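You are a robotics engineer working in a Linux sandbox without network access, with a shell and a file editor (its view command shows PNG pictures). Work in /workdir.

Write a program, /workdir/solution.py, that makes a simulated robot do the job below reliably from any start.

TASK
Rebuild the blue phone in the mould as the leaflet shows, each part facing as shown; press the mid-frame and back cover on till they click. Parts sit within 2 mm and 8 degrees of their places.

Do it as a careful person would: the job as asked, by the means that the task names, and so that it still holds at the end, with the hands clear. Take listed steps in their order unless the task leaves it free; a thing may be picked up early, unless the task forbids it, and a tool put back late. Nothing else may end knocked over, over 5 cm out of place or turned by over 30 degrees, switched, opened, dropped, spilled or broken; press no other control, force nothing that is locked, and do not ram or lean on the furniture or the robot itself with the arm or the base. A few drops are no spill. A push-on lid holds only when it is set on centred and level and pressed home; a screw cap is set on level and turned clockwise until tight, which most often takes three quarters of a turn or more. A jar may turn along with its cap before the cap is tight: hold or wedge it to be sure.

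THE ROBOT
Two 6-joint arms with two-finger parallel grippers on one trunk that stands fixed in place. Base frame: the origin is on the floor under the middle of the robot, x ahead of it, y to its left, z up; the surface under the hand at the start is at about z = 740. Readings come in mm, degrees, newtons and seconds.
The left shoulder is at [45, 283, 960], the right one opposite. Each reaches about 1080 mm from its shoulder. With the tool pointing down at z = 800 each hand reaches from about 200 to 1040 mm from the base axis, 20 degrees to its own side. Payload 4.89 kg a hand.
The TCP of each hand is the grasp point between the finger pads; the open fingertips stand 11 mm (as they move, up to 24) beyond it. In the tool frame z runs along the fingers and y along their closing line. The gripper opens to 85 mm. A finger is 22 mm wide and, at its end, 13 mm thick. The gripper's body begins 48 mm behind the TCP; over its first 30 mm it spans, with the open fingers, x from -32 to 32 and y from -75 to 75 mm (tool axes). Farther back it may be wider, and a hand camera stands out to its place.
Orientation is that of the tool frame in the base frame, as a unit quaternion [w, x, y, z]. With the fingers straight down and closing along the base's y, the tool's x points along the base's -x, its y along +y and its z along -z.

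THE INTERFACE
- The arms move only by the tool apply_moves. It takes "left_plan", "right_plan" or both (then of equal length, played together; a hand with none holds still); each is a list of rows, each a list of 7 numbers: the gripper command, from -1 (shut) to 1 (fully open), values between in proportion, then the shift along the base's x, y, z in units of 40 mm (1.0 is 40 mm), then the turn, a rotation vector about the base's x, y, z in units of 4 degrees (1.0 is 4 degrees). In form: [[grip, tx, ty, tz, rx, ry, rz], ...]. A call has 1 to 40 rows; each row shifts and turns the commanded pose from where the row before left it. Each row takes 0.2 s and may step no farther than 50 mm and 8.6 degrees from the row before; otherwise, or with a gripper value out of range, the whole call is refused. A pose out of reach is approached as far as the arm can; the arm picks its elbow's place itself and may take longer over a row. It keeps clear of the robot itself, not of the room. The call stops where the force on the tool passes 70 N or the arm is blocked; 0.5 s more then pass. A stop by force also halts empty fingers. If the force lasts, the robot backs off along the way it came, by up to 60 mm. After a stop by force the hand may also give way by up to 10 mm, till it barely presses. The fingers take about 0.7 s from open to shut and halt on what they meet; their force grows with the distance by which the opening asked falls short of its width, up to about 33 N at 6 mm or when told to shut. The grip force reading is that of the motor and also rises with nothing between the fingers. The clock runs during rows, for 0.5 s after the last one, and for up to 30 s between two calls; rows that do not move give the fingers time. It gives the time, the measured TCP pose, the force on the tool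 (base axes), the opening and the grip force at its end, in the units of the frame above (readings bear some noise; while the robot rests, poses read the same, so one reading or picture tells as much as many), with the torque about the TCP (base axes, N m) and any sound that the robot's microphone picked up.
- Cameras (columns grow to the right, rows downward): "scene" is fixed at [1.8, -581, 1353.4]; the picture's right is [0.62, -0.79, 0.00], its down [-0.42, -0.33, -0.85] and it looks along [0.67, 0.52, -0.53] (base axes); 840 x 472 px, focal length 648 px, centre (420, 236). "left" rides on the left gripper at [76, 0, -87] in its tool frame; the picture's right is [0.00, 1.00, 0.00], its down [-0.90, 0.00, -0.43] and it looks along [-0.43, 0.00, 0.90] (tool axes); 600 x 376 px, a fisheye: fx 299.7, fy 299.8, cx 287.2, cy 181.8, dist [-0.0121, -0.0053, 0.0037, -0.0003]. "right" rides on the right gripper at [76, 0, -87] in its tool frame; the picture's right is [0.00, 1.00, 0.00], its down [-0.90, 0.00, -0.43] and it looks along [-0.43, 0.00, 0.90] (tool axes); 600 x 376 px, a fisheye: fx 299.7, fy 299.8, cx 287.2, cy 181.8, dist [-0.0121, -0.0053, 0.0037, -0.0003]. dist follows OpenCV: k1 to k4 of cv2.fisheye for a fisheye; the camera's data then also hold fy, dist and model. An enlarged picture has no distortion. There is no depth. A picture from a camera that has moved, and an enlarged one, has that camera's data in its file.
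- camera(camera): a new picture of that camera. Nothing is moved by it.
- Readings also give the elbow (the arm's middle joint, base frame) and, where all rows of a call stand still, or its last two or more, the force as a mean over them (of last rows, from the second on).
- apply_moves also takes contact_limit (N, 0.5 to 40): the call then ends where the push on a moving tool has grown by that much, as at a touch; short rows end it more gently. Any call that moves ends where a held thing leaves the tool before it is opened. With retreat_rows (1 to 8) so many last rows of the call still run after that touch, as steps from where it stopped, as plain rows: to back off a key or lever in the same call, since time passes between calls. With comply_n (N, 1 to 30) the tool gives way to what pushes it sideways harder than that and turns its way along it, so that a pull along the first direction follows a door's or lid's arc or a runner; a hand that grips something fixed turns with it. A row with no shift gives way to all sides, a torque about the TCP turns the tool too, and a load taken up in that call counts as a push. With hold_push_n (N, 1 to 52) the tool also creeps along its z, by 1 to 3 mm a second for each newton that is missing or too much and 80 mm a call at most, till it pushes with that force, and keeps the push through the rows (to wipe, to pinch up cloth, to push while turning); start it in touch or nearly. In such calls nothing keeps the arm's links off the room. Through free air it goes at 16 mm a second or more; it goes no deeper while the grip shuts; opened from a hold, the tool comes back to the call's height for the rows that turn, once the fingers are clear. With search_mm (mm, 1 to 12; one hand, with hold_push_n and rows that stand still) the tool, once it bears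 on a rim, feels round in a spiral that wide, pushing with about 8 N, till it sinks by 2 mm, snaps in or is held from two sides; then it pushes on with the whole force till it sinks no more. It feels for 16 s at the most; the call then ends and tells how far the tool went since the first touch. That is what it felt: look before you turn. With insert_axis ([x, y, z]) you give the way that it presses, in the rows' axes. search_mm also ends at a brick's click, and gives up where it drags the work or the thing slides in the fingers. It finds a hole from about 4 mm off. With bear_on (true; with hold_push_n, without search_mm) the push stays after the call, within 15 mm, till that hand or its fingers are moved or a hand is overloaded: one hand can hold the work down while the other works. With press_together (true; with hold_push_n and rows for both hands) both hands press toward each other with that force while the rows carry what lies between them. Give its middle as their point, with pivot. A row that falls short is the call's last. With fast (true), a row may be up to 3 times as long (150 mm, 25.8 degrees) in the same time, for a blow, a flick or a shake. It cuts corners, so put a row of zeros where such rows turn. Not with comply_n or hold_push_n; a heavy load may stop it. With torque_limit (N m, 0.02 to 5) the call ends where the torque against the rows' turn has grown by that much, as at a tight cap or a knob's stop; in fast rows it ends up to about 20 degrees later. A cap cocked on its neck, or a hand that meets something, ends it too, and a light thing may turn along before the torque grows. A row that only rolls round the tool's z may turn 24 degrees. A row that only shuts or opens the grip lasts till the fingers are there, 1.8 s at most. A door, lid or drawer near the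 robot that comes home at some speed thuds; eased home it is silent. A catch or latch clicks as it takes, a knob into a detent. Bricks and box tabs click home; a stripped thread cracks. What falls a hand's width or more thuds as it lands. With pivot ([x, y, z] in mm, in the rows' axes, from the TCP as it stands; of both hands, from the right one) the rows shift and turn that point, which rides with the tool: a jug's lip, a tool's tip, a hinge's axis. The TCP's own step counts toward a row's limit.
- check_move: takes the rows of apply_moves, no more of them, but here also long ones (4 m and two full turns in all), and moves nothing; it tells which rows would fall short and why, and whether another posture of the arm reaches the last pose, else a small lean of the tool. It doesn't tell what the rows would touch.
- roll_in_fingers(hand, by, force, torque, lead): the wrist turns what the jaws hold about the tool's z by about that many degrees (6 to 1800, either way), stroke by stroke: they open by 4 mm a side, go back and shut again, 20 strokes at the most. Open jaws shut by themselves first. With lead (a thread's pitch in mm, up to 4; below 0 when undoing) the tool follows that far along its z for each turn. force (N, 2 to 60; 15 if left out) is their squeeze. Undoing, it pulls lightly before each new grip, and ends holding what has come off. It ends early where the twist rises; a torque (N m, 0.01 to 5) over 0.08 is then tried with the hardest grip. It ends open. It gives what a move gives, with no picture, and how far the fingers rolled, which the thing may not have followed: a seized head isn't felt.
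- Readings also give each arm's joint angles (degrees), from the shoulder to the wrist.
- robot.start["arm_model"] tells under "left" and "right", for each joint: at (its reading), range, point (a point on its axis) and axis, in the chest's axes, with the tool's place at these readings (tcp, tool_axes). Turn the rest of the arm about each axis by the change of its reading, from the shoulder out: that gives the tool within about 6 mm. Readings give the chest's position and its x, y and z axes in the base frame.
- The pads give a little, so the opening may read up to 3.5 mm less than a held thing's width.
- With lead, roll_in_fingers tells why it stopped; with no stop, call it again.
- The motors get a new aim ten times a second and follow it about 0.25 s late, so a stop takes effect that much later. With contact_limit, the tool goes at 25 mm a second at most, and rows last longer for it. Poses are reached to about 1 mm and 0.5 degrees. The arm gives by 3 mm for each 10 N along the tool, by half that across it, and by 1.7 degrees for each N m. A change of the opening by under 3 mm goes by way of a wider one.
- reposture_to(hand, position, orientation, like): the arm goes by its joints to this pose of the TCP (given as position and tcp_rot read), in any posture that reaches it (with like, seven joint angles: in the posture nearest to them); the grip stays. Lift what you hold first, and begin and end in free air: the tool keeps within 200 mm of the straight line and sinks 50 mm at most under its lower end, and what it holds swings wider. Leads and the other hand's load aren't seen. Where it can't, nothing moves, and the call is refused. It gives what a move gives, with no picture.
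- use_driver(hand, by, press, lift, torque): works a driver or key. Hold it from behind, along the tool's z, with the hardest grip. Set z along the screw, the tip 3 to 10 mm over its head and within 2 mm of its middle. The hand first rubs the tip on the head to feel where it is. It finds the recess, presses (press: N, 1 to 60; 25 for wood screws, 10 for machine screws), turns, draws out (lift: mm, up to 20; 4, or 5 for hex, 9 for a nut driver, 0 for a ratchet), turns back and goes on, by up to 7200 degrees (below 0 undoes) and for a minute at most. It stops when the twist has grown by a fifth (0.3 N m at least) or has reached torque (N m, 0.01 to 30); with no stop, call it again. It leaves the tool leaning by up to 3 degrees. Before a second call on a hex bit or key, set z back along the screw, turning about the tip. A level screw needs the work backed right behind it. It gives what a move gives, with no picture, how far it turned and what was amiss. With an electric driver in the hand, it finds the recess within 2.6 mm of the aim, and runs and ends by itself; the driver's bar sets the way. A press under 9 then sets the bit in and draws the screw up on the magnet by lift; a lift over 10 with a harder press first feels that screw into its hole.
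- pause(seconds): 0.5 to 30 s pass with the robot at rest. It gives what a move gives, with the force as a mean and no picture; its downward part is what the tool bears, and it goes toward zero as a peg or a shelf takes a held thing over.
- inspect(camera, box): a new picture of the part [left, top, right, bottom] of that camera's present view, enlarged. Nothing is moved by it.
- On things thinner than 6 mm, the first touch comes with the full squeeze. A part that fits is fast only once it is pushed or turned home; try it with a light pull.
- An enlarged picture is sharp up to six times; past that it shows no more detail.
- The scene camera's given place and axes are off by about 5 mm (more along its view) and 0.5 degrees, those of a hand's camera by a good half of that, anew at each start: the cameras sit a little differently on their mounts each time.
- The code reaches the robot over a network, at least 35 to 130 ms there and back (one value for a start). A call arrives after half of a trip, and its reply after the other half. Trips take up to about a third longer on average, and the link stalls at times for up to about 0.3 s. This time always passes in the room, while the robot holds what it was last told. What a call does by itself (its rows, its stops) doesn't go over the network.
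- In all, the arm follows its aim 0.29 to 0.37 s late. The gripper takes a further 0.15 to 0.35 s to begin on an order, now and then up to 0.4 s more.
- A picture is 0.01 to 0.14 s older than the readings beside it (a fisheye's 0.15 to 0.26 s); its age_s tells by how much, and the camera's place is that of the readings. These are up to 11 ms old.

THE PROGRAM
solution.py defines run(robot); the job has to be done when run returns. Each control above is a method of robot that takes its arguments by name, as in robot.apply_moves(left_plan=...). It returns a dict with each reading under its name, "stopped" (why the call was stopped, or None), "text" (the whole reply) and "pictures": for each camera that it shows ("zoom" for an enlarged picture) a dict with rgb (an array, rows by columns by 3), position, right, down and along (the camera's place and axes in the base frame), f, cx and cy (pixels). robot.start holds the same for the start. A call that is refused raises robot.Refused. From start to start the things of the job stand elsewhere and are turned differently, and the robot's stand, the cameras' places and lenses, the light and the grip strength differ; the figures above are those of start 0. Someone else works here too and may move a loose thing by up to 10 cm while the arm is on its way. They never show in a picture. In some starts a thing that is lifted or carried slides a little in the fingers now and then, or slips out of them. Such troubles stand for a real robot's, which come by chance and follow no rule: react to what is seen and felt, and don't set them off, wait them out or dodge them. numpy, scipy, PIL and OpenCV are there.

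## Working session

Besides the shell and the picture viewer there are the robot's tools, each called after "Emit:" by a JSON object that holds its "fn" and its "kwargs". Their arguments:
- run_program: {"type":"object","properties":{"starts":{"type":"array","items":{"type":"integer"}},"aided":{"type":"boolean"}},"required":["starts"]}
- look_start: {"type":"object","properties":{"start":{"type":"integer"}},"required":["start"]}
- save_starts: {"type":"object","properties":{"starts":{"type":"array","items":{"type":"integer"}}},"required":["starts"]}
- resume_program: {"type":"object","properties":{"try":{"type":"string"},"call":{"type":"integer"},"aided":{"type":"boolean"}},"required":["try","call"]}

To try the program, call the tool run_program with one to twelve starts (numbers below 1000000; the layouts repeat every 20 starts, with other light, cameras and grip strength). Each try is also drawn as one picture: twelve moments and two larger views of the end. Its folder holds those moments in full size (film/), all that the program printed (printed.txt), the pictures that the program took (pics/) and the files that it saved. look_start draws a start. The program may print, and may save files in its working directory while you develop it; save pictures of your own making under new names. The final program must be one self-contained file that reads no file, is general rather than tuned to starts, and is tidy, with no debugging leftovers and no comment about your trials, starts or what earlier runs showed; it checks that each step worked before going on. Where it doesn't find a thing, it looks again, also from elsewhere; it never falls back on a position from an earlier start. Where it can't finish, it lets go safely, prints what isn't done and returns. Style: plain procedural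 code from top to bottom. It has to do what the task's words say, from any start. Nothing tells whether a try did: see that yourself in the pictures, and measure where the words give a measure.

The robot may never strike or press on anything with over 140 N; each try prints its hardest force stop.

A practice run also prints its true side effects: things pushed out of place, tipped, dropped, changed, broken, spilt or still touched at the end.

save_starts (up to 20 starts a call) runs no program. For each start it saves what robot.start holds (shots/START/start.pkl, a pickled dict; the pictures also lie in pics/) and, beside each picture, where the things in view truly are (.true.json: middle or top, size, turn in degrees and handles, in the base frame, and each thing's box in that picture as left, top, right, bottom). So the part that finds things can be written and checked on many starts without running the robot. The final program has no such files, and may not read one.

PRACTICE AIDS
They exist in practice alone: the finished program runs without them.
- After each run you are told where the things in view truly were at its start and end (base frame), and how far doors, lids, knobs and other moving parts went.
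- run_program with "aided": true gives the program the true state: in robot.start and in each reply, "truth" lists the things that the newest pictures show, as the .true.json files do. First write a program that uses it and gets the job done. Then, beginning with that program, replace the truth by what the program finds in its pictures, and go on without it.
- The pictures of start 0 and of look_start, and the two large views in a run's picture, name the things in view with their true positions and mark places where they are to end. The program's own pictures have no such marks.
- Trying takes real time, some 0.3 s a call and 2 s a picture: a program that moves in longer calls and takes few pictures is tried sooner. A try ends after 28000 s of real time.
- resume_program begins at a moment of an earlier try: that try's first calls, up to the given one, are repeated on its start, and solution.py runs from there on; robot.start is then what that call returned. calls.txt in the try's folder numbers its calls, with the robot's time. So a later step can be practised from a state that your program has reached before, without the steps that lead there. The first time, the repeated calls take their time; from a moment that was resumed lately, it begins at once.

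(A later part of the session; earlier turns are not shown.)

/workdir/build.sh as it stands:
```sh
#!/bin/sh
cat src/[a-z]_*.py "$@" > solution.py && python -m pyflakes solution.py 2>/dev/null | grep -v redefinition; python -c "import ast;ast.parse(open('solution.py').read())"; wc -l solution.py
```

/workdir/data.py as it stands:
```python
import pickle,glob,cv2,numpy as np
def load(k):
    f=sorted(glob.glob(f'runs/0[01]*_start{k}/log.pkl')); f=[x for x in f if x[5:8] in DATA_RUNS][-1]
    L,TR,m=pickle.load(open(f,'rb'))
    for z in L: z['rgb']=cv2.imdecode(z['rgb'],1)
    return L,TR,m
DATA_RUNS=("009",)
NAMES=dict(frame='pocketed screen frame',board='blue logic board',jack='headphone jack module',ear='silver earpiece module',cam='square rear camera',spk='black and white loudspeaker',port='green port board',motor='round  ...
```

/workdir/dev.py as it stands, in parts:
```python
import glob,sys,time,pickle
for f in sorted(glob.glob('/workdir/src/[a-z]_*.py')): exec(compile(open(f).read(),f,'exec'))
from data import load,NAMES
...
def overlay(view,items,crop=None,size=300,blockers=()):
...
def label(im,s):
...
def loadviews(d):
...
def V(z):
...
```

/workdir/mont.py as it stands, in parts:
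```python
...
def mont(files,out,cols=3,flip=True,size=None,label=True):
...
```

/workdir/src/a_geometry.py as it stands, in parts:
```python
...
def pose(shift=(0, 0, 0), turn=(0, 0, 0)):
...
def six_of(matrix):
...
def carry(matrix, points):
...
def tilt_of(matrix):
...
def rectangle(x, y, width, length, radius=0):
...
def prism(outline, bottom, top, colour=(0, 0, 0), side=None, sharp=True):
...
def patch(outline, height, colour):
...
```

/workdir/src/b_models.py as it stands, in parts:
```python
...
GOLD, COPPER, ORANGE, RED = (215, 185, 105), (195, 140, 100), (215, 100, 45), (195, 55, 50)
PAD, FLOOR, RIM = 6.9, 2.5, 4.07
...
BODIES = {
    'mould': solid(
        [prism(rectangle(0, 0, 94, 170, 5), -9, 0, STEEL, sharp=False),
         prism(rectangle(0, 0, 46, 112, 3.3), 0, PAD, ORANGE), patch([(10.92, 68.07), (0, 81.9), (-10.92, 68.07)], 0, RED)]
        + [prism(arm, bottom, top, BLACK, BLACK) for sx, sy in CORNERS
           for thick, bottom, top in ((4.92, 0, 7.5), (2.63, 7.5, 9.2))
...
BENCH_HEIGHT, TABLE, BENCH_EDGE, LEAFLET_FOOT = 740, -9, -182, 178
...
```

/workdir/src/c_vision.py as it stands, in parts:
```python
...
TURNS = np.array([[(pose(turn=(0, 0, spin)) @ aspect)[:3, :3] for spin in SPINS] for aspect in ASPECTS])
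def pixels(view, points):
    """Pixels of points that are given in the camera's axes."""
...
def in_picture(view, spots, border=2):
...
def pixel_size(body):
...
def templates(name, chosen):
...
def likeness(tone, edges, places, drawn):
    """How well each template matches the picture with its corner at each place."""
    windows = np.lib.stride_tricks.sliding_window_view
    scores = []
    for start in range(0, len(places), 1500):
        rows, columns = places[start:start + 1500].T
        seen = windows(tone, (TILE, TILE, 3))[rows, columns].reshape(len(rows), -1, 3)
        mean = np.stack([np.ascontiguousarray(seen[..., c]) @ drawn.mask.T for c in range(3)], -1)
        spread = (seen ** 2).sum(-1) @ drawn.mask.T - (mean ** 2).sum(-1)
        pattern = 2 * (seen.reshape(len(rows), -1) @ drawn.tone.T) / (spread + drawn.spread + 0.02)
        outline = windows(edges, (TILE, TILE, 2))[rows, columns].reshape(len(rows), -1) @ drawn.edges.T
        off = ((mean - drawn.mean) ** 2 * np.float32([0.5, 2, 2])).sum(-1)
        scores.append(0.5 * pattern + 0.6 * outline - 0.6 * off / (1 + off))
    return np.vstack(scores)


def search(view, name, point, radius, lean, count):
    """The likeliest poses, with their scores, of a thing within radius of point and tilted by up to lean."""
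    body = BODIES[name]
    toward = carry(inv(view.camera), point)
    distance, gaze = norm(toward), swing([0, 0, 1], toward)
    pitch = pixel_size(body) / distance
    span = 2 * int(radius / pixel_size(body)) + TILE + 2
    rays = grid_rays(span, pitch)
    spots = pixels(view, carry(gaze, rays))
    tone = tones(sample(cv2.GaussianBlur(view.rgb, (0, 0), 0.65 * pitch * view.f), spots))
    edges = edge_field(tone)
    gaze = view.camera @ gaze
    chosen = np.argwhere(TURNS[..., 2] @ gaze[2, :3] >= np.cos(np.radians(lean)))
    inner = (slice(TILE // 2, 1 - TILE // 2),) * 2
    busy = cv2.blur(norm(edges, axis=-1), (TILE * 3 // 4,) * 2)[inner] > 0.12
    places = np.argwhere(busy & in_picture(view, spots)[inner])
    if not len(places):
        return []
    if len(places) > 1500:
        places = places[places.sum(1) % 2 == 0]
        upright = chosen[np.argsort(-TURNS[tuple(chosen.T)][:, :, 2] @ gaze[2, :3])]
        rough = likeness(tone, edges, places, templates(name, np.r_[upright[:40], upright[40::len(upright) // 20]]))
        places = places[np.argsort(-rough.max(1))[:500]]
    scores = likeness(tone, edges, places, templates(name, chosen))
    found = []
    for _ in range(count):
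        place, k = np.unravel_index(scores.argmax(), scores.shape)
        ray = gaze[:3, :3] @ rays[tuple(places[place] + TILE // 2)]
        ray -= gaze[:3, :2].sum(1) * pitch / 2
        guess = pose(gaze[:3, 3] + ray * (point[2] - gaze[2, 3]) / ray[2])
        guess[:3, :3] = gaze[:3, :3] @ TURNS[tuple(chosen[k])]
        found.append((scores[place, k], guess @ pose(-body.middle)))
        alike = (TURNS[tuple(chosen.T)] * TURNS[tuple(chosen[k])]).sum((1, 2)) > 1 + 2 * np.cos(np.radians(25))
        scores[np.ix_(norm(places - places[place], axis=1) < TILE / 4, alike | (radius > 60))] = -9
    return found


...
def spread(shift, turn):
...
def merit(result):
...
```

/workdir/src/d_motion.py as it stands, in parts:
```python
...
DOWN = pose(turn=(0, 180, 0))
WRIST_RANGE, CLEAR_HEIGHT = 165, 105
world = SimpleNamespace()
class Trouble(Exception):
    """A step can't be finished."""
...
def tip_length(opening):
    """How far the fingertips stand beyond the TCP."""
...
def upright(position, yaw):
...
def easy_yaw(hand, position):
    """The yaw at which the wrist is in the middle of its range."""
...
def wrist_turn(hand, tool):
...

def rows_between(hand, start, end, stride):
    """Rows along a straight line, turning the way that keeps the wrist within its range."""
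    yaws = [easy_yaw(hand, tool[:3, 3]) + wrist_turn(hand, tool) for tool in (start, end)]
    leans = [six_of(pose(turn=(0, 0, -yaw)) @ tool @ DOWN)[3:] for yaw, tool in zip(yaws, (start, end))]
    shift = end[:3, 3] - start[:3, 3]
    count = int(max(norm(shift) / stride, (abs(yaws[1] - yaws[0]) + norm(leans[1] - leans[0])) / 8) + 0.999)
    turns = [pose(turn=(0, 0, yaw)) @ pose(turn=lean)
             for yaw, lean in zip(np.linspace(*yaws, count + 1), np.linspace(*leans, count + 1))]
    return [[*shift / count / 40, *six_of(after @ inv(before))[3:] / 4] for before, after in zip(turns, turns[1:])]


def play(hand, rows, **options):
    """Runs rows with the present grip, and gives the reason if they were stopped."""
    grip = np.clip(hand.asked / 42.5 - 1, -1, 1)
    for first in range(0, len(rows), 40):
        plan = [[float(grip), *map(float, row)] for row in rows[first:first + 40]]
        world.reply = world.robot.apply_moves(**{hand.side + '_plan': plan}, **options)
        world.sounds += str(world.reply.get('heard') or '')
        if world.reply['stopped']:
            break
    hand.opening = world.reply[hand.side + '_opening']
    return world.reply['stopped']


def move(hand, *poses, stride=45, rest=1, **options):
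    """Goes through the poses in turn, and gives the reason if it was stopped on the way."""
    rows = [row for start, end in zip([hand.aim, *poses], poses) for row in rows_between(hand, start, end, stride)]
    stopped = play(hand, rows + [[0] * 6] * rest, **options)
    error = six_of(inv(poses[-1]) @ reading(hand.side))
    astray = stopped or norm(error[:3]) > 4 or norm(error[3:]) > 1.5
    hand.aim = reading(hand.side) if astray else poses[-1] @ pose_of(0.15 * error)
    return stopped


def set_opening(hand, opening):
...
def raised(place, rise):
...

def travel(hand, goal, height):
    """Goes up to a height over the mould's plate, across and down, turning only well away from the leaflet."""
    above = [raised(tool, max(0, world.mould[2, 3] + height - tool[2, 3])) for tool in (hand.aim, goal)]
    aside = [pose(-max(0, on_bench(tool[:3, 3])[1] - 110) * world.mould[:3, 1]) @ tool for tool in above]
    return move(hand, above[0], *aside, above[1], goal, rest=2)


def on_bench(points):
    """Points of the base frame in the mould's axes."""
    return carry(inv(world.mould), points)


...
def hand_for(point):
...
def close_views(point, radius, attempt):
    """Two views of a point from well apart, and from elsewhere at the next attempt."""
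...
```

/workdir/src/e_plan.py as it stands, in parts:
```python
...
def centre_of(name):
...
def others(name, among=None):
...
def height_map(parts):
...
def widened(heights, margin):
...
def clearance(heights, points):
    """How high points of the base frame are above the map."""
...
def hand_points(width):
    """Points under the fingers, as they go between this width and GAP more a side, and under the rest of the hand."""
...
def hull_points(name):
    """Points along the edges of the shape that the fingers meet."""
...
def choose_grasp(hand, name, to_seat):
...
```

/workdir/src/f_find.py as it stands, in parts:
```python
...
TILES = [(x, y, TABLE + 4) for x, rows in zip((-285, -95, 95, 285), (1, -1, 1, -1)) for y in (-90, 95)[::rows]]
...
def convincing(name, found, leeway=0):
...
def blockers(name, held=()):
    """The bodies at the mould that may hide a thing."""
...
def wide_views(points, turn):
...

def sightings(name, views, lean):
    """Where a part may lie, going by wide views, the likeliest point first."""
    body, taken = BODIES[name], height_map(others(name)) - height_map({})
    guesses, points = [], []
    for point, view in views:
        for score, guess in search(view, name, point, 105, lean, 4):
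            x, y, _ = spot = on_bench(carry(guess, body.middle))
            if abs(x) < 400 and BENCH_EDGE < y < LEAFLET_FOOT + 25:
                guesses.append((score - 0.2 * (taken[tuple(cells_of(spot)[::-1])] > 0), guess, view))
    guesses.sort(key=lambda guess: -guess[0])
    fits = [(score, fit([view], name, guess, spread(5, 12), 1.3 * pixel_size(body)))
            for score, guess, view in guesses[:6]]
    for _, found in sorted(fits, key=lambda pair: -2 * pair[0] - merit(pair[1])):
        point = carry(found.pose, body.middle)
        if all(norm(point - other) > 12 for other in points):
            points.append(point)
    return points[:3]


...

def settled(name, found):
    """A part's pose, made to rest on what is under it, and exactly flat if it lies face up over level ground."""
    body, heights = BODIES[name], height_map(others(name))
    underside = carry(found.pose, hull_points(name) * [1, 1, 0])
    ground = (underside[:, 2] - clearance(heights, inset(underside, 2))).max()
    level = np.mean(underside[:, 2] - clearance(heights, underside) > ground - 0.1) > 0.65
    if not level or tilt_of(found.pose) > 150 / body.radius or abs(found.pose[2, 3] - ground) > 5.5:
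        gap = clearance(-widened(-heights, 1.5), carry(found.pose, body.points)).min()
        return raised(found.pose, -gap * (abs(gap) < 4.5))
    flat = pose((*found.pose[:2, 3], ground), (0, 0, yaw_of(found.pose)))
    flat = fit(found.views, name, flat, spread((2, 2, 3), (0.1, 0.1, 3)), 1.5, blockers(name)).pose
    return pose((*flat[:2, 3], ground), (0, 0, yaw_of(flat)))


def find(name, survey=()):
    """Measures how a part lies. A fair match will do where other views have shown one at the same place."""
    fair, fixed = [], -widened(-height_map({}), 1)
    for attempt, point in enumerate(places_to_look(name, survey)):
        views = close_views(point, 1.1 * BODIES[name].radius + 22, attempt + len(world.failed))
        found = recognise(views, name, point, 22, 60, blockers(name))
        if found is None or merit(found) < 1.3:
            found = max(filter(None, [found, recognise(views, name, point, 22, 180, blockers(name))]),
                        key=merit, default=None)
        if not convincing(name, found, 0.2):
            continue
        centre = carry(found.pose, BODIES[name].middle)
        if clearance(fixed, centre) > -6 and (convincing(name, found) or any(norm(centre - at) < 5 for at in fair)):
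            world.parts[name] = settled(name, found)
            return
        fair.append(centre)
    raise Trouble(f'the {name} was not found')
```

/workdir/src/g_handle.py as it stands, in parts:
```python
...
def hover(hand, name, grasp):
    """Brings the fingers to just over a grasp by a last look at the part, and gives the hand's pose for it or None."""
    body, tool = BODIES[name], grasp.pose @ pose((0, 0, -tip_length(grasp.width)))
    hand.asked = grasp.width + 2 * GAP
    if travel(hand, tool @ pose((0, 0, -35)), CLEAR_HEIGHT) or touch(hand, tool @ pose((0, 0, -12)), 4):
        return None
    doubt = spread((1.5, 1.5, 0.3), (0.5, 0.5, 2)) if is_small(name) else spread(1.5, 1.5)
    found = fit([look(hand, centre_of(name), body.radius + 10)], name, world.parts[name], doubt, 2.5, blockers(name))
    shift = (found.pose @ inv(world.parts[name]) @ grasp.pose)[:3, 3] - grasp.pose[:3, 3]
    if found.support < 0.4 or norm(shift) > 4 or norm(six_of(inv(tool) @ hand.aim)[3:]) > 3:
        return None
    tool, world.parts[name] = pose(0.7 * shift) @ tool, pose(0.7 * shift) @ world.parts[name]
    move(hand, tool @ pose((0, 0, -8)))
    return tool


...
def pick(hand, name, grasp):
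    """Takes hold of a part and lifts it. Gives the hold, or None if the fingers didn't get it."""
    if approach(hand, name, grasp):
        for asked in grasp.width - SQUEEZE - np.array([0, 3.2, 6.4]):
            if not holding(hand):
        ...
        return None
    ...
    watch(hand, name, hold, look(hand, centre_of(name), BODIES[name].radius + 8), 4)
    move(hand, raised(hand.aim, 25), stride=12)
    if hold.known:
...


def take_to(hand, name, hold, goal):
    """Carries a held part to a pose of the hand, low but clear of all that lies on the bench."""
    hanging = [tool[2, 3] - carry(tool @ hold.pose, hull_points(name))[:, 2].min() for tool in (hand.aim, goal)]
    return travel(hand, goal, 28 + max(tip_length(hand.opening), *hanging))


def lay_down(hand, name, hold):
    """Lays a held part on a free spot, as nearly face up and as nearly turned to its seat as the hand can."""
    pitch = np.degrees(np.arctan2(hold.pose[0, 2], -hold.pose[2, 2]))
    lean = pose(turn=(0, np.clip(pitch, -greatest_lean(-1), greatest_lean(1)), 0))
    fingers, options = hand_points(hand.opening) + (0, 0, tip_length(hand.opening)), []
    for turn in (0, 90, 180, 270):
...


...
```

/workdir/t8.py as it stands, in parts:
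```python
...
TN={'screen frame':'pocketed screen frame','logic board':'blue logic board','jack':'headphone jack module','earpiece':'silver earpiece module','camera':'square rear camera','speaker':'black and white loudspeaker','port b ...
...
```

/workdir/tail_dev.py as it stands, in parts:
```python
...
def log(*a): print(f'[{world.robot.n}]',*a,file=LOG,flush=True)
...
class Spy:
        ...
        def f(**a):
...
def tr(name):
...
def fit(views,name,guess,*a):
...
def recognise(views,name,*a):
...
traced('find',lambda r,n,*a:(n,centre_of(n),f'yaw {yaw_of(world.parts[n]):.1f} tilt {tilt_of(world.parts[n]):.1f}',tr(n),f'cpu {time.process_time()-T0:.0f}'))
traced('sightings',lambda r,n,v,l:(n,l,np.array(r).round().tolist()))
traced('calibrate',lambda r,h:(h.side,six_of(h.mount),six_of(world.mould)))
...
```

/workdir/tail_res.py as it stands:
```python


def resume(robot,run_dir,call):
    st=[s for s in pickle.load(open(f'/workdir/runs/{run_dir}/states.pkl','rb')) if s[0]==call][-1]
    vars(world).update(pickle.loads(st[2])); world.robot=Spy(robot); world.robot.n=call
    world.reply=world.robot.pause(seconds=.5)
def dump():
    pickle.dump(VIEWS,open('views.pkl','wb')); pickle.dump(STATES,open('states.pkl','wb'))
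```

```bash
cd /workdir && cat > t11.py <<'E'
from dev import *
L=loadviews('023_start16'); ims=[]
for i in range(126,177):
    z=L[i]; v=V(z); c=pixels(v,carry(inv(v.camera),(550,-140,745)))
    if in_picture(v,c,15):
        r=int(v.f*16/norm(v.camera[:3,3]-(550,-140,745)))
        im=cv2.getRectSubPix(v.rgb[...,::-1].astype(np.uint8),(2*r,2*r),(float(c[0]),float(c[1])))
        ims.append(label(cv2.resize(im,(260,260),interpolation=cv2.INTER_CUBIC),f'{i}'))
ims=ims[:6]
L=loadviews('023_start18')
for i in (98,99,100,106,109,110,111,113,116,117,119,120):
    z=L[i]; ims.append(label(np.ascontiguousarray(overlay(V(z),[f for f in z['fits'] if f[0]=='motor'][:1],crop=16,size=260)[::-1,::-1]),str(i)))
mont(ims,'v/a.png',6,flip=False)
E
python t11.py
```

```text
(no output)
```

View /workdir/v/a.png

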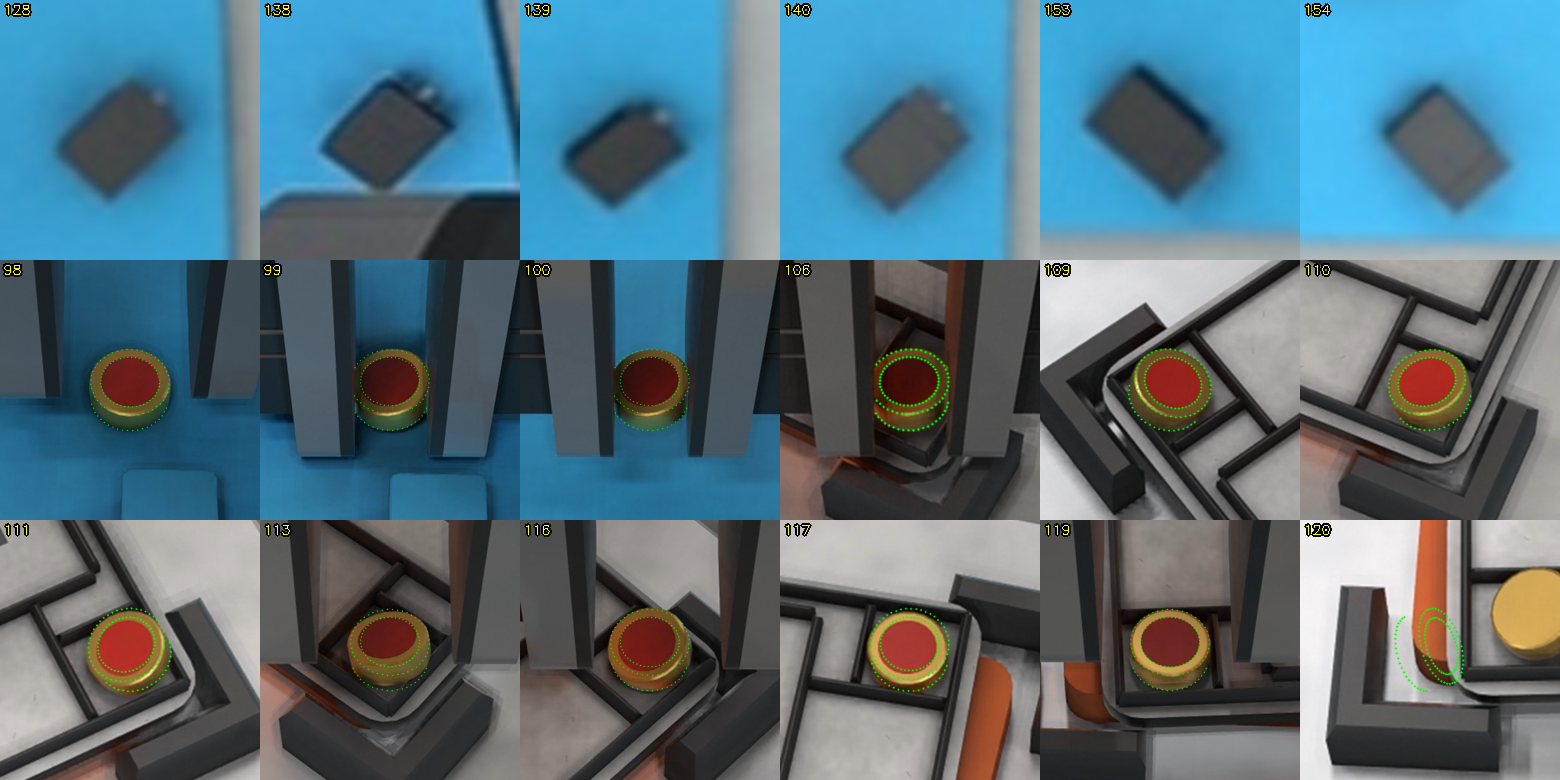

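```bash
cd /workdir && grep -h -B1 'dev misplaced \(jack\|camera\)' runs/02[23]_start*/log.txt | grep -v '^--' | paste - - | awk '{s=0; for(i=1;i<=NF;i++){if($i=="side")sd=$(i+1); if($i=="h"){split($(i+1),a,"\\.\\."); h=a[2]}; if($i ~ /^s0\./) s=substr($i,2)}; if(sd>1.4||h>1.15||s<0.45) print}' | sed 's/  */ /g' | cut -c1-230; python - <<'E'
import re,glob,numpy as np,collections
D=collections.defaultdict(list)
for f in glob.glob('/workdir/runs/02[23]_start*/log.txt'):
    for l in open(f):
        m=re.search(r'dev misplaced (.*) side ([\d.]+) h (-?[\d.]+?)\.\.(-?[\d.]+) \[(.*)\]',l)
        if m: D[m[1]].append([float(m[2]),float(m[4]),*map(float,m[5].split())])
np.set_printoptions(precision=2,suppress=True,linewidth=200)
for k,v in D.items():
    v=np.array(v); print(k,len(v),'med',np.median(v,0),'sd',(np.percentile(v,84,axis=0)-np.percentile(v,16,axis=0))/2,'p97',np.percentile(v[:,:2],97,axis=0))
E
```

```text
[381] misplaced v 137 camera s0.72 c0.65 [-0.35 0.79 0.64 8.54 1.23 -0.5 ] ([590.0, -118.0, 762.0], -90.0, 0)	[381] dev misplaced camera side 0.99 h -0.40..1.64 [-0.35 0.8 0.64 8.54 1.23 -0.5 ]
[427] misplaced v 155 camera s0.74 c0.69 [-0.25 0.58 0.61 7.18 0.86 -0.65] ([590.0, -118.0, 762.0], -90.0, 0)	[427] dev misplaced camera side 0.84 h -0.25..1.43 [-0.3 0.65 0.61 7.18 0.86 -0.65]
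[309] misplaced v 117 jack s0.70 c0.79 [-0.53 0.44 0.58 5.4 5.87 -1.38] ([539.0, 20.0, 761.0], -92.0, 0)	[309] dev misplaced jack side 0.88 h -0.45..1.57 [-0.53 0.42 0.58 5.4 5.87 -1.38]
[356] misplaced v 135 jack s0.71 c0.77 [-0.52 0.45 0.59 5.62 5.92 -0.81] ([539.0, 20.0, 761.0], -92.0, 0)	[356] dev misplaced jack side 0.80 h -0.47..1.61 [-0.54 0.39 0.59 5.62 5.92 -0.87]
[281] misplaced v 107 jack s0.64 c0.80 [ 1.13 0.11 1.4 1.24 -12.58 -3.28] ([539.0, -30.0, 762.0], -94.0, 19)	[281] dev misplaced jack side 1.65 h 0.16..2.53 [ 1.17 0.12 1.4 1.24 -12.58 -3.28]
[285] misplaced v 109 jack s0.50 c0.73 [ 1.17 0.13 1.06 0.88 -14.47 -2.43] ([539.0, -30.0, 762.0], -94.0, 19)	[285] dev misplaced jack side 1.62 h -0.31..2.30 [ 1.21 0.14 1.06 0.88 -14.47 -2.43]
[263] misplaced v 104 camera s0.75 c0.70 [-0.15 0.53 0.6 5.02 0.38 -2.33] ([640.0, -18.0, 762.0], -92.0, 0)	[263] dev misplaced camera side 0.87 h 0.02..1.16 [-0.11 0.54 0.6 5.02 0.38 -2.33]
[375] misplaced v 148 camera s0.72 c0.68 [-0.01 0.13 0.64 5.19 -0.74 -3.1 ] ([639.0, -18.0, 762.0], -92.0, 0)	[375] dev misplaced camera side 0.81 h 0.03..1.23 [ 0.06 0.42 0.64 5.19 -0.75 -3.17]
[272] misplaced v 107 jack s0.68 c0.77 [-0.47 0.17 0.79 7.51 7.56 2.23] ([539.0, -30.0, 761.0], -90.0, 0)	[272] dev misplaced jack side 0.76 h -0.62..2.13 [-0.47 0.17 0.79 7.51 7.56 2.21]
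[305] misplaced v 121 jack s0.67 c0.77 [-0.44 0.19 0.83 7.8 7.71 2.08] ([539.0, -30.0, 761.0], -90.0, 0)	[305] dev misplaced jack side 0.75 h -0.63..2.21 [-0.46 0.21 0.83 7.79 7.71 2.1 ]
[330] misplaced v 131 jack s0.68 c0.78 [-0.48 0.13 0.75 7.17 7.45 2.21] ([539.0, -30.0, 761.0], -90.0, 0)	[330] dev misplaced jack side 0.75 h -0.61..2.05 [-0.47 0.15 0.75 7.17 7.45 2.22]
[359] misplaced v 143 jack s0.68 c0.77 [-0.45 0.1 0.79 7.81 7.96 2.08] ([539.0, -30.0, 761.0], -90.0, 0)	[359] dev misplaced jack side 0.72 h -0.69..2.18 [-0.45 0.1 0.79 7.8 7.96 2.1 ]
screen frame 83 med [ 0.51  0.67 -0.2   0.12  0.55  0.03 -0.08 -0.01] sd [0.1  0.13 0.32 0.34 0.05 0.11 0.1  0.1 ] p97 [0.69 0.96]
logic board 73 med [ 0.49  0.44 -0.03 -0.23  0.04  1.02 -0.41 -0.02] sd [0.1  0.16 0.2  0.35 0.05 0.37 0.29 0.14] p97 [0.63 0.71]
camera 66 med [0.47 0.86 0.04 0.18 0.52 2.9  0.15 0.07] sd [0.22 0.23 0.18 0.4  0.05 2.05 0.44 0.58] p97 [0.87 1.24]
earpiece 53 med [ 0.38 -0.48  0.12  0.01 -0.58  0.54  0.12 -0.03] sd [0.1  0.08 0.2  0.3  0.03 0.97 0.46 0.65] p97 [ 0.5  -0.34]
jack 50 med [ 0.55  0.38 -0.04  0.19  0.12  0.92  1.75 -0.12] sd [0.14 0.44 0.35 0.3  0.17 1.48 2.42 0.92] p97 [1.31 2.26]
motor 34 med [ 0.55 -0.01  0.21  0.08 -0.13  0.1   0.29  0.6 ] sd [0.19 0.07 0.31 0.33 0.07 1.26 1.58 1.06] p97 [1.61 1.84]
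port board 24 med [ 0.4   0.41  0.07  0.03  0.21  0.45 -0.02 -0.35] sd [0.13 0.11 0.21 0.16 0.04 0.62 0.99 0.47] p97 [0.57 0.65]
speaker 16 med [ 0.32  0.18  0.01 -0.03 -0.15 -0.17 -0.05 -0.04] sd [0.1  0.21 0.12 0.14 0.03 1.21 1.97 0.43] p97 [0.61 0.38]
battery 8 med [ 0.24  0.39  0.01 -0.05  0.17  0.14  0.22  0.12] sd [0.17 0.12 0.16 0.12 0.07 0.08 0.32 0.11] p97 [0.64 0.56]
mid-frame 8 med [ 0.45  1.42 -0.04 -0.03  1.23 -0.03  0.24  0.16] sd [0.28 0.05 0.24 0.29 0.07 0.06 0.12 0.1 ] p97 [1.03 1.67]
back cover 8 med [ 0.74  1.65 -0.35 -0.09  1.24  0.12 -0.49  0.11] sd [0.21 0.1  0.21 0.1  0.11 0.18 0.17 0.05] p97 [0.94 1.85]
```

```bash
cd /workdir && awk -F'[][]' '$2>=258 && $2<=330' runs/022_start13/log.txt | grep -v 'misplaced [^j[]\|misplaced v [0-9]* [^j]' | cut -c1-200; grep -h 'bring_to_seat .* True True True' runs/02[23]*/log.txt | awk '{print $3,$NF}' | sort | awk '{a[$1]=a[$1]" "$2} END{for(k in a) print k,a[k]}'
```

```text
[260] misplaced []
[260] ==== move_part jack True clock 594.4
[260] choose_grasp right jack ('width 12.9 pitch 0.0 slide -9.9 rise 0.0 bite 4.2 length 3.7 grounded 1.0 cramp 0.0 leaflet 0.0 flush 1.0 cost 8.1', 'direct', 'wrist -2 lean 0')
[260] choose_drag right jack ('cost 10.3', array([-0.05, 18.  ,  0.  ]), array([6.  , 4.  , 2.12]))
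[262] touch short 0.0
[263]     hover v 101 jack s0.78 c0.50 [-0.64 -0.85 -0.03 -0.21  0.14 -0.05] ([440.0, -241.0, 745.0], 5.0, 0)
[265]    stop touch g stopped in row 13 (right hand): the force on the tool changed by as much as was asked; the commanded pose now  [0.1, -0.3, 0.0]
[265] touch short 1.9
[265] approach True
[267]     watch v 102 jack s0.62 c0.46 [ 0.31 -0.53  0.    0.06 -0.03 -0.51] 
[269]     watch v 103 jack s0.83 c0.61 [ 0.01 -0.01  0.    0.12 -0.45 -0.12] 
[269] pick jack (np.True_, array([-9.54, -0.55,  0.  ,  0.18, -0.48, -0.62])) 9.925000000000011 12.9 13.2
[271]     watch v 104 jack s0.71 c0.69 [ 0.04  0.03  0.    0.03 -0.33  0.41] 
[271]     bring_to_seat v 104 screen frame s0.80 c0.65 [ 0.57 -1.16  0.83 -0.04 -0.07 -0.02] 
[271]       dev bring_to_seat jack side 1.68 h 6.09..6.14 [-0.81  1.4   6.12  0.07 -0.26  0.44]
[273]     watch v 105 jack s0.65 c0.72 [-0.02 -0.    0.    0.   -0.27  0.34] 
[273]     bring_to_seat v 105 screen frame s0.76 c0.46 [-0.52 -0.68  1.01 -0.04 -0.11  0.13] 
[273]       dev bring_to_seat jack side 1.37 h -0.14..-0.09 [ 1.32 -0.27 -0.12  0.07 -0.22  0.2 ]
[275]     watch v 106 jack s0.66 c0.73 [ 0.01 -0.01  0.    0.   -0.21  0.1 ] 
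[275]     bring_to_seat v 106 screen frame s0.72 c0.47 [-0.25 -0.74  0.91 -0.08 -0.04  0.07] 
[275]       dev bring_to_seat jack side 0.39 h -0.18..-0.10 [ 0.35  0.07 -0.14  0.13 -0.39  0.27]
[275] bring_to_seat jack True True True height 5.9
[281]       dev misplaced jack side 1.65 h 0.16..2.53 [  1.17   0.12   1.4    1.24 -12.58  -3.28]
[281] misplaced ['jack']
[285]       dev misplaced jack side 1.62 h -0.31..2.30 [  1.21   0.14   1.06   0.88 -14.47  -2.43]
[285] misplaced ['jack']
[289]   recognise v 111 jack s0.67 c0.82 [540.15 -29.91 762.18] yaw -94.5 tilt 18.6 ([539.0, -30.0, 762.0], -94.0, 19)
[289] find jack [540.15 -29.91 761.86] yaw -94.5 tilt 18.6 ([539.0, -30.0, 762.0], -94.0, 19) cpu 182
[289] ==== move_part jack True clock 642.9
[289] choose_grasp right jack ('width 12.9 pitch -15.0 slide 0.0 rise 3.5 bite 2.7 length 8.3 grounded 1.0 cramp 0.0 leaflet 0.0 flush 0.0 cost 15.0', 'INDIRECT', 'wrist 58 lean 4')
[289] choose_drag right jack ('cost 28.6', array([-2.99, -5.2 ,  0.  ]), array([0.  , 0.  , 3.41]))
[291] touch short 0.0
[292]     hover v 113 jack s0.66 c0.77 [-1.01 -0.5   0.04 -0.28 -0.26  0.37] ([539.0, -30.0, 762.0], -94.0, 19)
[294]    stop touch g stopped in row 12 (right hand): the force on the tool changed by as much as was asked; the commanded pose now  [0.1, -1.1, 1.0]
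[294] touch short 1.6
[294] approach True
[296]     watch v 114 jack s0.24 c0.26 [-0.42  0.57 -0.   -0.11 -0.03 -5.28] 
[297] pick jack (np.False_, array([  -0.53,    0.04,   -1.4 ,  -23.49,    0.  , -178.46])) 9.925000000000182 13.1 11.6
[299]    stop touch g stopped in row 11 (right hand): the force on the tool changed by as much as was asked; the commanded pose now  [0.5, 0.4, 0.7]
[299] touch short 2.7
[299] lay_down jack [ -8.73 120.04  16.3 ] True
[305]   recognise v 115 jack s0.80 c0.85 [610.04 -34.57 741.08] yaw -85.3 tilt 0.6 ([610.0, -36.0, 742.0], -85.0, 0)
[305] find jack [610.02 -34.56 742.12] yaw -85.4 tilt 0.0 ([610.0, -36.0, 742.0], -85.0, 0) cpu 190
[305]       dev move_part jack side 71.95 h -18.40..-18.40 [  4.94  71.38 -18.4    0.     0.     4.46]
[305] ==== move_part jack True clock 679.0
[305] choose_grasp right jack ('width 9.0 pitch 0.0 slide 0.0 rise 0.0 bite 4.2 length 11.4 grounded 1.0 cramp 0.0 leaflet 0.0 flush 1.0 cost 5.0', 'direct', 'wrist -20 lean 0')
[307] touch short 0.0
[308]     hover v 117 jack s0.39 c0.52 [-0.9  -0.14 -0.    0.05 -0.05  0.14] ([610.0, -36.0, 742.0], -85.0, 0)
[308] approach False
[309] pick jack None 14.000000000000014 13.7 0.0
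[313]   recognise v 118 jack s0.84 c0.89 [610.08 -35.87 741.08] yaw -85.3 tilt 0.1 ([610.0, -36.0, 742.0], -85.0, 0)
[313] find jack [610.1  -35.86 742.12] yaw -85.4 tilt 0.0 ([610.0, -36.0, 742.0], -85.0, 0) cpu 193
[313] ==== move_part jack True clock 697.0
[313] choose_grasp right jack ('width 12.9 pitch 0.0 slide 0.0 rise 0.0 bite 4.2 length 7.5 grounded 1.0 cramp 0.0 leaflet 0.0 flush 1.0 cost 6.0', 'direct', 'wrist 71 lean 0')
[315] touch short 0.0
[316]     hover v 120 jack s0.80 c0.84 [ 0.01  1.25 -0.27 -0.05 -0.15  0.08] ([610.0, -36.0, 742.0], -85.0, 0)
[318]    stop touch g stopped in row 12 (right hand): the force on the tool changed by as much as was asked; the commanded pose now  [0.6, 0.3, 0.1]
[318] touch short 1.6
[318] approach True
[320]     watch v 121 jack s0.80 c0.70 [-0.9   0.73  0.    0.02  0.05  0.02] 
[322]     watch v 122 jack s0.77 c0.39 [-0.06 -0.04 -0.   -0.01  0.01  0.09] 
[322] pick jack (np.True_, array([   0.97,   -0.71,   -0.  ,    0.09,   -0.02, -179.89])) 9.925000000000182 12.8 12.2
[324]     watch v 123 jack s0.83 c0.57 [ 0.04 -0.01 -0.    0.    0.04 -0.02] 
[324]     bring_to_seat v 123 screen frame s0.81 c0.36 [-1.37  2.88  0.48  0.03 -0.22 -0.22] 
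[324]       dev bring_to_seat jack side 3.53 h 6.93..6.98 [ 1.38 -3.21  6.96 -0.03  0.29  0.21]
[326]     watch v 124 jack s0.72 c0.49 [ 0.04  0.   -0.   -0.04 -0.04 -0.18] 
[326]     bring_to_seat v 124 screen frame s0.80 c0.19 [-0.72  2.31  0.65  0.13 -0.18  0.05] 
[326]       dev bring_to_seat jack side 0.58 h -0.13..-0.08 [-0.29  0.42 -0.11 -0.17 -0.07 -0.5 ]
[328]     watch v 125 jack s0.79 c0.55 [-0.04 -0.01 -0.   -0.    0.02  0.14] 
[328]     bring_to_seat v 125 screen frame s0.82 c0.39 [-0.67  1.92 -0.16  0.1  -0.12 -0.15] 
[328]       dev bring_to_seat jack side 0.67 h 0.65..0.68 [-0.48  0.42  0.67 -0.1  -0.08  0.11]
[330]     watch v 126 jack s0.77 c0.53 [-0.   -0.   -0.   -0.03 -0.    0.08] 
[330]     bring_to_seat v 126 screen frame s0.82 c0.41 [-0.61  1.68 -0.04  0.1  -0.11 -0.16] 
[330]       dev bring_to_seat jack side 0.71 h 0.26..0.30 [-0.48  0.48  0.28 -0.13 -0.08  0.18]
camera  1.9 2.6 2.7 2.7 2.8 2.8 3.9 3.9 4.3 4.5
battery  2.3 2.7 2.9 3.2 3.2 3.5 3.5 5.3
screen  -0.2 0.5 0.6 0.7 0.9 1.0 1.1 1.1 1.3 1.9
logic  2.3 2.6 2.9 2.9 2.9 3.1 3.1 3.2 3.7 4.2
jack  4.6 4.8 4.8 4.9 5.1 5.2 5.3 5.6 5.7 5.9
earpiece  4.6 4.8 4.8 5.1 5.2 5.3 5.3 5.6 5.7 6.6
motor  2.1 2.6 2.6 2.7 2.7 3.2 3.3 3.8 4.2
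mid-frame  1.2 2.2 2.4 2.4 2.7 2.7 2.7 3.5
speaker  2.7 2.9 2.9 3.0 3.2 4.3 4.5 4.9
back  3.6 3.9 4.0 4.0 4.7 4.7 4.8 5.2
port  1.7 2.7 2.9 3.0 3.1 3.3 5.0 5.1
```

```bash
cd /workdir && rm -rf src_old && cp -r src src_old && cat > ed.py <<'E'
def sub(f,a,b):
    s=open(f).read(); assert s.count(a)==1,(f,a,s.count(a)); open(f,'w').write(s.replace(a,b))
def cut(f,a,z,b):
    s=open(f).read(); assert s.count(a)==1,(f,a,s.count(a)); i=s.index(a); j=s.index(z,i+1) if z else len(s); open(f,'w').write(s[:i]+b+s[j:])
A,B,C,D,P,F,G,H=['/workdir/src/'+n+'.py' for n in 'a_geometry b_models c_vision d_motion e_plan f_find g_handle h_job'.split()]
E
python - <<'E'
from ed import *
sub(B,"prism(rectangle(0, 0, 46, 112, 3.3), 0, PAD, ORANGE), patch(","prism(rectangle(0, 0, 46, 112, 3.3), 0, PAD, ORANGE),\n         patch(")
# motion: poses instead of rows
cut(D,"def rows_between(","def play(",'''def line(hand, start, end, stride):
    """Poses along a straight line, turning the way that keeps the wrist within its range."""
    yaws = [easy_yaw(hand, tool[:3, 3]) + wrist_turn(hand, tool) for tool in (start, end)]
    leans = [six_of(pose(turn=(0, 0, -yaw)) @ tool @ DOWN)[3:] for yaw, tool in zip(yaws, (start, end))]
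    turn = abs(yaws[1] - yaws[0]) + norm(leans[1] - leans[0])
    count = int(max(norm(end[:3, 3] - start[:3, 3]) / stride, turn / 8) + 0.999)
    steps = [np.linspace(*ends, count + 1)[1:] for ends in ((start[:3, 3], end[:3, 3]), yaws, leans)]
    return [pose(position, (0, 0, yaw)) @ pose(turn=lean) @ DOWN for position, yaw, lean in zip(*steps)]


def path_through(hand, poses, stride):
    return [hand.aim] + [tool for ends in zip([hand.aim, *poses], poses) for tool in line(hand, *ends, stride)]


''')
sub(D,"    rows = [row for start, end in zip([hand.aim, *poses], poses) for row in rows_between(hand, start, end, stride)]\n",
'''    path = path_through(hand, poses, stride)
    rows = [[*(after - before)[:3, 3] / 40, *six_of(after @ inv(before))[3:] / 4]
            for before, after in zip(path, path[1:])]
''')
cut(D,"def travel(","def on_bench(",'''def turning_points(start, end):
    """The poses between which the hand turns, well away from the leaflet."""
    return [pose(-max(0, on_bench(tool[:3, 3])[1] - 110) * world.mould[:3, 1]) @ tool for tool in (start, end)]


def travel(hand, goal):
    """Goes up, across and down."""
    above = [raised(tool, max(0, world.mould[2, 3] + CLEAR_HEIGHT - tool[2, 3])) for tool in (hand.aim, goal)]
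    return move(hand, above[0], *turning_points(*above), above[1], goal, rest=2)


''')
for f in D,F,G,H:
    s=open(f).read(); open(f,'w').write(s.replace(", CLEAR_HEIGHT)",")"))
cut(G,"def take_to(","def lay_down(",'''def take_to(hand, name, hold, goal):
    """Carries a held part slowly to a pose of the hand, low over all that lies on the way."""
    heights = np.maximum(0, widened(height_map(others(name)), 25))
    fingers = hand_points(hand.opening) + (0, 0, tip_length(hand.opening))
    points = np.r_[fingers, carry(hold.pose, hull_points(name))]
    path = path_through(hand, [*turning_points(hand.aim, goal), goal], 15)
    path = [raised(tool, 7 - clearance(heights, carry(tool, points)).min()) for tool in path]
    return move(hand, *path, goal, stride=25, rest=2)


''')
sub(G,"move(hand, raised(hand.aim, 25), stride=12)","move(hand, raised(hand.aim, 14), stride=7)")
# search with a penalty
sub(C,'''def search(view, name, point, radius, lean, count):
    """The likeliest poses, with their scores, of a thing within radius of point and tilted by up to lean."""
''','''def search(view, name, point, radius, lean, count, handicap=None):
    """The likeliest poses, with their scores, of a thing within radius of point and tilted by up to lean.

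    The function handicap tells how much less likely the thing is along rays from the camera.
    """
''')
cut(C,"    if len(places) > 1500:","        guess[:3, :3] =",'''    rays = (rays[inner] - (pitch / 2, pitch / 2, 0)) @ gaze[:3, :3].T
    odds = np.zeros(rays.shape[:2]) if handicap is None else -handicap(gaze[:3, 3], rays)
    if len(places) > 1500:
        places = places[places.sum(1) % 2 == 0]
        flat = chosen[np.argsort(-abs(TURNS[tuple(chosen.T)][:, :, 2] @ gaze[2, :3]))]
        rough = likeness(tone, edges, places, templates(name, np.r_[flat[:72], flat[72::len(flat) // 30]]))
        places = places[np.argsort(-rough.max(1) - odds[tuple(places.T)])[:500]]
    scores = likeness(tone, edges, places, templates(name, chosen)) + odds[tuple(places.T)][:, None]
    found = []
    for _ in range(count):
        place, k = np.unravel_index(scores.argmax(), scores.shape)
        ray = rays[tuple(places[place])]
        guess = pose(gaze[:3, 3] + ray * (point[2] - gaze[2, 3]) / ray[2])
''')
sub(C,"pattern = 2 * (seen.reshape(len(rows), -1) @ drawn.tone.T) / (spread + drawn.spread + 0.02)","pattern = (2 * seen.reshape(len(rows), -1) @ drawn.tone.T + 0.02) / (spread + drawn.spread + 0.03)")
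cut(F,"def sightings(","def settled(",'''def sightings(name, views, lean, rejected):
    """Where a part may lie, going by wide views, the likeliest point first."""
    body, known = BODIES[name], height_map(others(name))
    known[known <= np.minimum(height_map({}), 2)] = -100

    def handicap(eye, rays):
        levels = [eye + rays * (world.mould[2, 3] + z - eye[2]) / rays[..., 2:] for z in (TABLE + 1, 0, 8)]
        x, y, _ = np.moveaxis(on_bench(levels[0]), -1, 0)
        barred = (abs(x) > 400) | (y < BENCH_EDGE) | (y > LEAFLET_FOOT + 25)
        for point in rejected:
            barred |= norm((levels[1] - point)[..., :2], axis=-1) < 10
        return 0.25 * (clearance(known, np.array(levels)) < 0).any(0) + 9 * barred

    guesses = [(*found, view) for point, view in views for found in search(view, name, point, 105, lean, 4, handicap)]
    guesses = sorted((guess for guess in guesses if guess[0] > -1), key=lambda guess: -guess[0])
    fits = [(score, fit([view], name, guess, spread(5, 12), 1.3 * pixel_size(body)))
            for score, guess, view in guesses[:6]]
    points = []
    for _, found in sorted(fits, key=lambda pair: -2 * pair[0] - merit(pair[1])):
        point = carry(found.pose, body.middle)
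        if all(norm(point - other) > 12 for other in points):
            points.append(point)
    return points[:3]


def places_to_look(name, survey, rejected):
    """Yields points where a part may lie, looking ever more widely."""
    if name in world.parts:
        last = centre_of(name)
        yield last
        yield from sightings(name, wide_views([last], 0), 180, rejected)
    if survey:
        yield from sightings(name, survey, 40, rejected)
        yield from sightings(name, survey, 180, rejected)
    for turn in (0, 90, -90):
        yield from sightings(name, wide_views(carry(world.mould, TILES), turn), 180, rejected)


''')
sub(F,"tilt_of(found.pose) > 150 / body.radius or","tilt_of(found.pose) > min(11, 150 / body.radius) or")
cut(F,"def find(name","",'''def plausible(name, found):
    """Whether a part in this pose would be neither sunk in the bench nor afloat."""
    points = carry(found.pose, BODIES[name].points)
    return (clearance(-widened(-height_map({}), 2), points).min() > -7
            and clearance(widened(height_map(others(name)), 2), points).min() < 6)


def find(name, survey=()):
    """Measures how a part lies. A fair match will do where other views have shown one at the same place."""
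    fair, rejected = [], []
    for attempt, point in enumerate(places_to_look(name, survey, rejected)):
        views = close_views(point, 1.1 * BODIES[name].radius + 22, attempt + len(world.failed))
        matches = []
        for lean in (60, 180):
            if not any(merit(found) > 1.3 for found in matches):
                found = recognise(views, name, point, 22, lean, blockers(name))
                matches += [found] if convincing(name, found, 0.2) and plausible(name, found) else []
        if not matches:
            rejected += [point] if attempt else []
            continue
        found = max(matches, key=merit)
        centre = carry(found.pose, BODIES[name].middle)
        if convincing(name, found) or any(norm(centre - at) < 5 for at in fair):
            world.parts[name] = settled(name, found)
            return
        fair.append(centre)
    raise Trouble(f'the {name} was not found')


''')
sub('tail_dev.py',"lambda r,n,v,l:","lambda r,n,v,l,j:")
E
cat > x2.py <<'E'


def run(robot):
    resume(robot,'022_start9',X2CALL)
    try:
        for name in ['jack','earpiece','camera','speaker','port board','logic board','battery']:
            for k in range(3):
                hand=hand_for(centre_of(name)); g=choose_grasp(hand,name,False)
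                hold=pick(hand,name,g)
                if hold is None: find(name); continue
                p=hand.aim[:3,3]; tool=upright((p[0],p[1],743+55+25*k),easy_yaw(hand,p))@pose(turn=(0,50,0))
                move(hand,raised(hand.aim,50),tool); set_opening(hand,60); world.robot.pause(seconds=1)
                wide_views([np.r_[p[:2],744]],0)
                t=tr(name); log('DROPPED',name,t)
                world.parts[name]=pose(t[0])@pose(-BODIES[name].middle)
                if t[2]>60:
                    close_views(np.array(t[0]),1.1*BODIES[name].radius+22,0); break
                find(name)
    finally: dump()
E
grep -m1 '==== move_part' runs/022_start9/log.txt
```

```text
[103] ==== move_part screen frame True clock 277.4
```

```bash
cd /workdir && python - <<'E'
from ed import *
cut(F,"        barred = (abs(x)","    guesses = [(*found",'''        beyond = (abs(x) > 400) | (y < BENCH_EDGE) | (y > LEAFLET_FOOT + 25)
        rejections = sum(norm((levels[1] - point)[..., :2], axis=-1) < 12 for point in rejected)
        return 0.25 * (clearance(known, np.array(levels)) < 0).any(0) + 0.2 * rejections + 9 * beyond

''')
sub(F,"rejected += [point] if attempt else []","rejected.append(point)")
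E
sed -i 's/X2CALL/103/' x2.py; ./build.sh tail_dev.py tail_res.py x2.py; grep -n '^ *10[2-4]\b' runs/022_start9/calls.txt | cut -c1-150
```

```text
1533 solution.py
102:102 276.2 s inspect
103:103 277.4 s apply_moves
104:104 281.1 s apply_moves
```

Emit:
{"fn": "resume_program", "kwargs": {"try": "022_start9", "call": 103, "aided": true}}

```text
start 9: the program ran to its end; ended at 657 s after 218 calls; force stops 0; side effects: rb port on the floor; picture: runs/024_start9/film.png
truly, at the start (base frame, mm): pocketed screen frame middle [405.0, 313.0, 743.0], turned -113.0 degrees; blue logic board middle [487.0, -169.0, 752.0], turned 36.0 degrees; headphone jack module middle [633.0, -189.0, 742.0], turned 0.0 degrees; silver earpiece module middle [401.0, -281.0, 742.0], turned 113.0 degrees; square rear camera middle [588.0, -156.0, 746.0], turned -43.0 degrees; black and white loudspeaker middle [645.0, -14.0, 742.0], turned -50.0 degrees; green port board middle [350.0, -193.0, 742.0], turned 126.0 degrees; round vibration motor middle [545.0, -140.0, 745.0], turned -45.0 degrees; yellow-banded battery middle [600.0, 79.0, 749.0], turned 178.0 degrees; small mid-frame middle [343.0, 99.0, 745.0], turned -173.0 degrees; blue back cover middle [468.0, 107.0, 753.0], turned -74.0 degrees; leaflet middle [774.0, -76.0, 873.0], turned -91.0 degrees; label feeder middle [411.0, -440.0, 777.0], turned -90.0 degrees; label middle [371.0, -440.0, 815.0], turned -90.0 degrees; orange narrow plug middle [427.0, 418.0, 743.0], turned -90.0 degrees; orange wide plug middle [427.0, 482.0, 744.0], turned -90.0 degrees
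truly, at the end (base frame, mm): pocketed screen frame middle [405.0, 313.0, 743.0], turned -113.0 degrees; blue logic board middle [399.0, -206.0, 745.0], turned 98.0 degrees; headphone jack module middle [573.0, -199.0, 745.0], turned -170.0 degrees; silver earpiece module middle [356.0, -283.0, 742.0], turned 10.0 degrees; square rear camera middle [551.0, -164.0, 746.0], turned -171.0 degrees; black and white loudspeaker middle [586.0, -39.0, 742.0], turned -72.0 degrees; green port board middle [-185.0, -631.0, 2.0], turned 156.0 degrees; round vibration motor middle [545.0, -140.0, 745.0], turned -45.0 degrees; yellow-banded battery middle [592.0, 16.0, 748.0], turned 75.0 degrees; small mid-frame middle [343.0, 99.0, 745.0], turned -173.0 degrees; blue back cover middle [468.0, 107.0, 753.0], turned -74.0 degrees; leaflet middle [804.0, -74.0, 873.0], turned -90.0 degrees; white narrow plug middle [427.0, 548.0, 743.0], turned -90.0 degrees; orange wide plug middle [427.0, 482.0, 744.0], turned -90.0 degrees; orange narrow plug middle [427.0, 418.0, 743.0], turned -90.0 degrees; orange test lead middle [321.0, 450.0, 742.0]
truly, parts that move: mailer left back ear turns from 90 (shut) to 0 (open) degrees: 0 at the start, 0 to 0 on the way, 0 at the end; mailer left lid wing turns from 90 (shut) to 0 (open) degrees: 0 at the start, 0 to 0 on the way, 0 at the end; mailer left wall top turns from 90 (shut) to 0 (open) degrees: 0 at the start, 0 to 0 on the way, 0 at the end; mailer left inner wall turns from 90 (shut) to 0 (open) degrees: 0 at the start, 0 to 0 on the way, 0 at the end
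```

```bash
cd /workdir && grep 'DROPPED\|stop\|HEARD' runs/024_start9/log.txt | cut -c1-180 | grep -v 'changed by as much'; cat > t12.py <<'E'
from t8 import *
L=loadviews(sys.argv[1]); ims=[]
for i,z in enumerate(L):
    if z['by']!='view_from': continue
    for n,tn in TN.items():
        t=z['truth'].get(tn)
        if t and t['tilt']>55 and norm(np.array(t['centre'])-z['point'])<3:
            v=V(z); c=pixels(v,carry(inv(v.camera),t['centre'])); r=int(v.f*(BODIES[n].radius+5)/norm(v.camera[:3,3]-t['centre']))
            im=cv2.getRectSubPix(v.rgb[...,::-1].astype(np.uint8),(2*r,2*r),(float(c[0]),float(c[1])))
            ims.append(label(cv2.resize(im,(300,300),interpolation=cv2.INTER_CUBIC),f'{i} {n} t{t["tilt"]:.0f}'))
mont(ims,'v/a.png',4,flip=False)
E
python t12.py 024
```

```text
[115]    stop run <module> stopped in row 11 (right hand): the arm was blocked (hand on something outside); the commanded pose is now the [0.2, 0.5, -0.2]
[119] DROPPED jack ([573.0, -199.0, 745.0], -170.0, 180)
[137] DROPPED earpiece ([356.0, -283.0, 742.0], 10.0, 180)
[155] DROPPED camera ([551.0, -164.0, 746.0], -171.0, 180)
[172] DROPPED speaker ([591.0, -39.0, 742.0], -104.0, 0)
[190] DROPPED speaker ([586.0, -39.0, 742.0], -72.0, 180)
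[205] HEARD thud
[208] DROPPED port board ([-185.0, -631.0, 2.0], 156.0, 180)
[227] DROPPED logic board ([460.0, -191.0, 749.0], 42.0, 9)
[245] DROPPED logic board ([426.0, -199.0, 753.0], 22.0, 0)
[263] DROPPED logic board ([399.0, -206.0, 745.0], 98.0, 0)
[281] DROPPED battery ([583.0, 48.0, 749.0], 143.0, 13)
[299] DROPPED battery ([585.0, 26.0, 749.0], 90.0, 15)
[317] DROPPED battery ([592.0, 16.0, 748.0], 75.0, 11)
```

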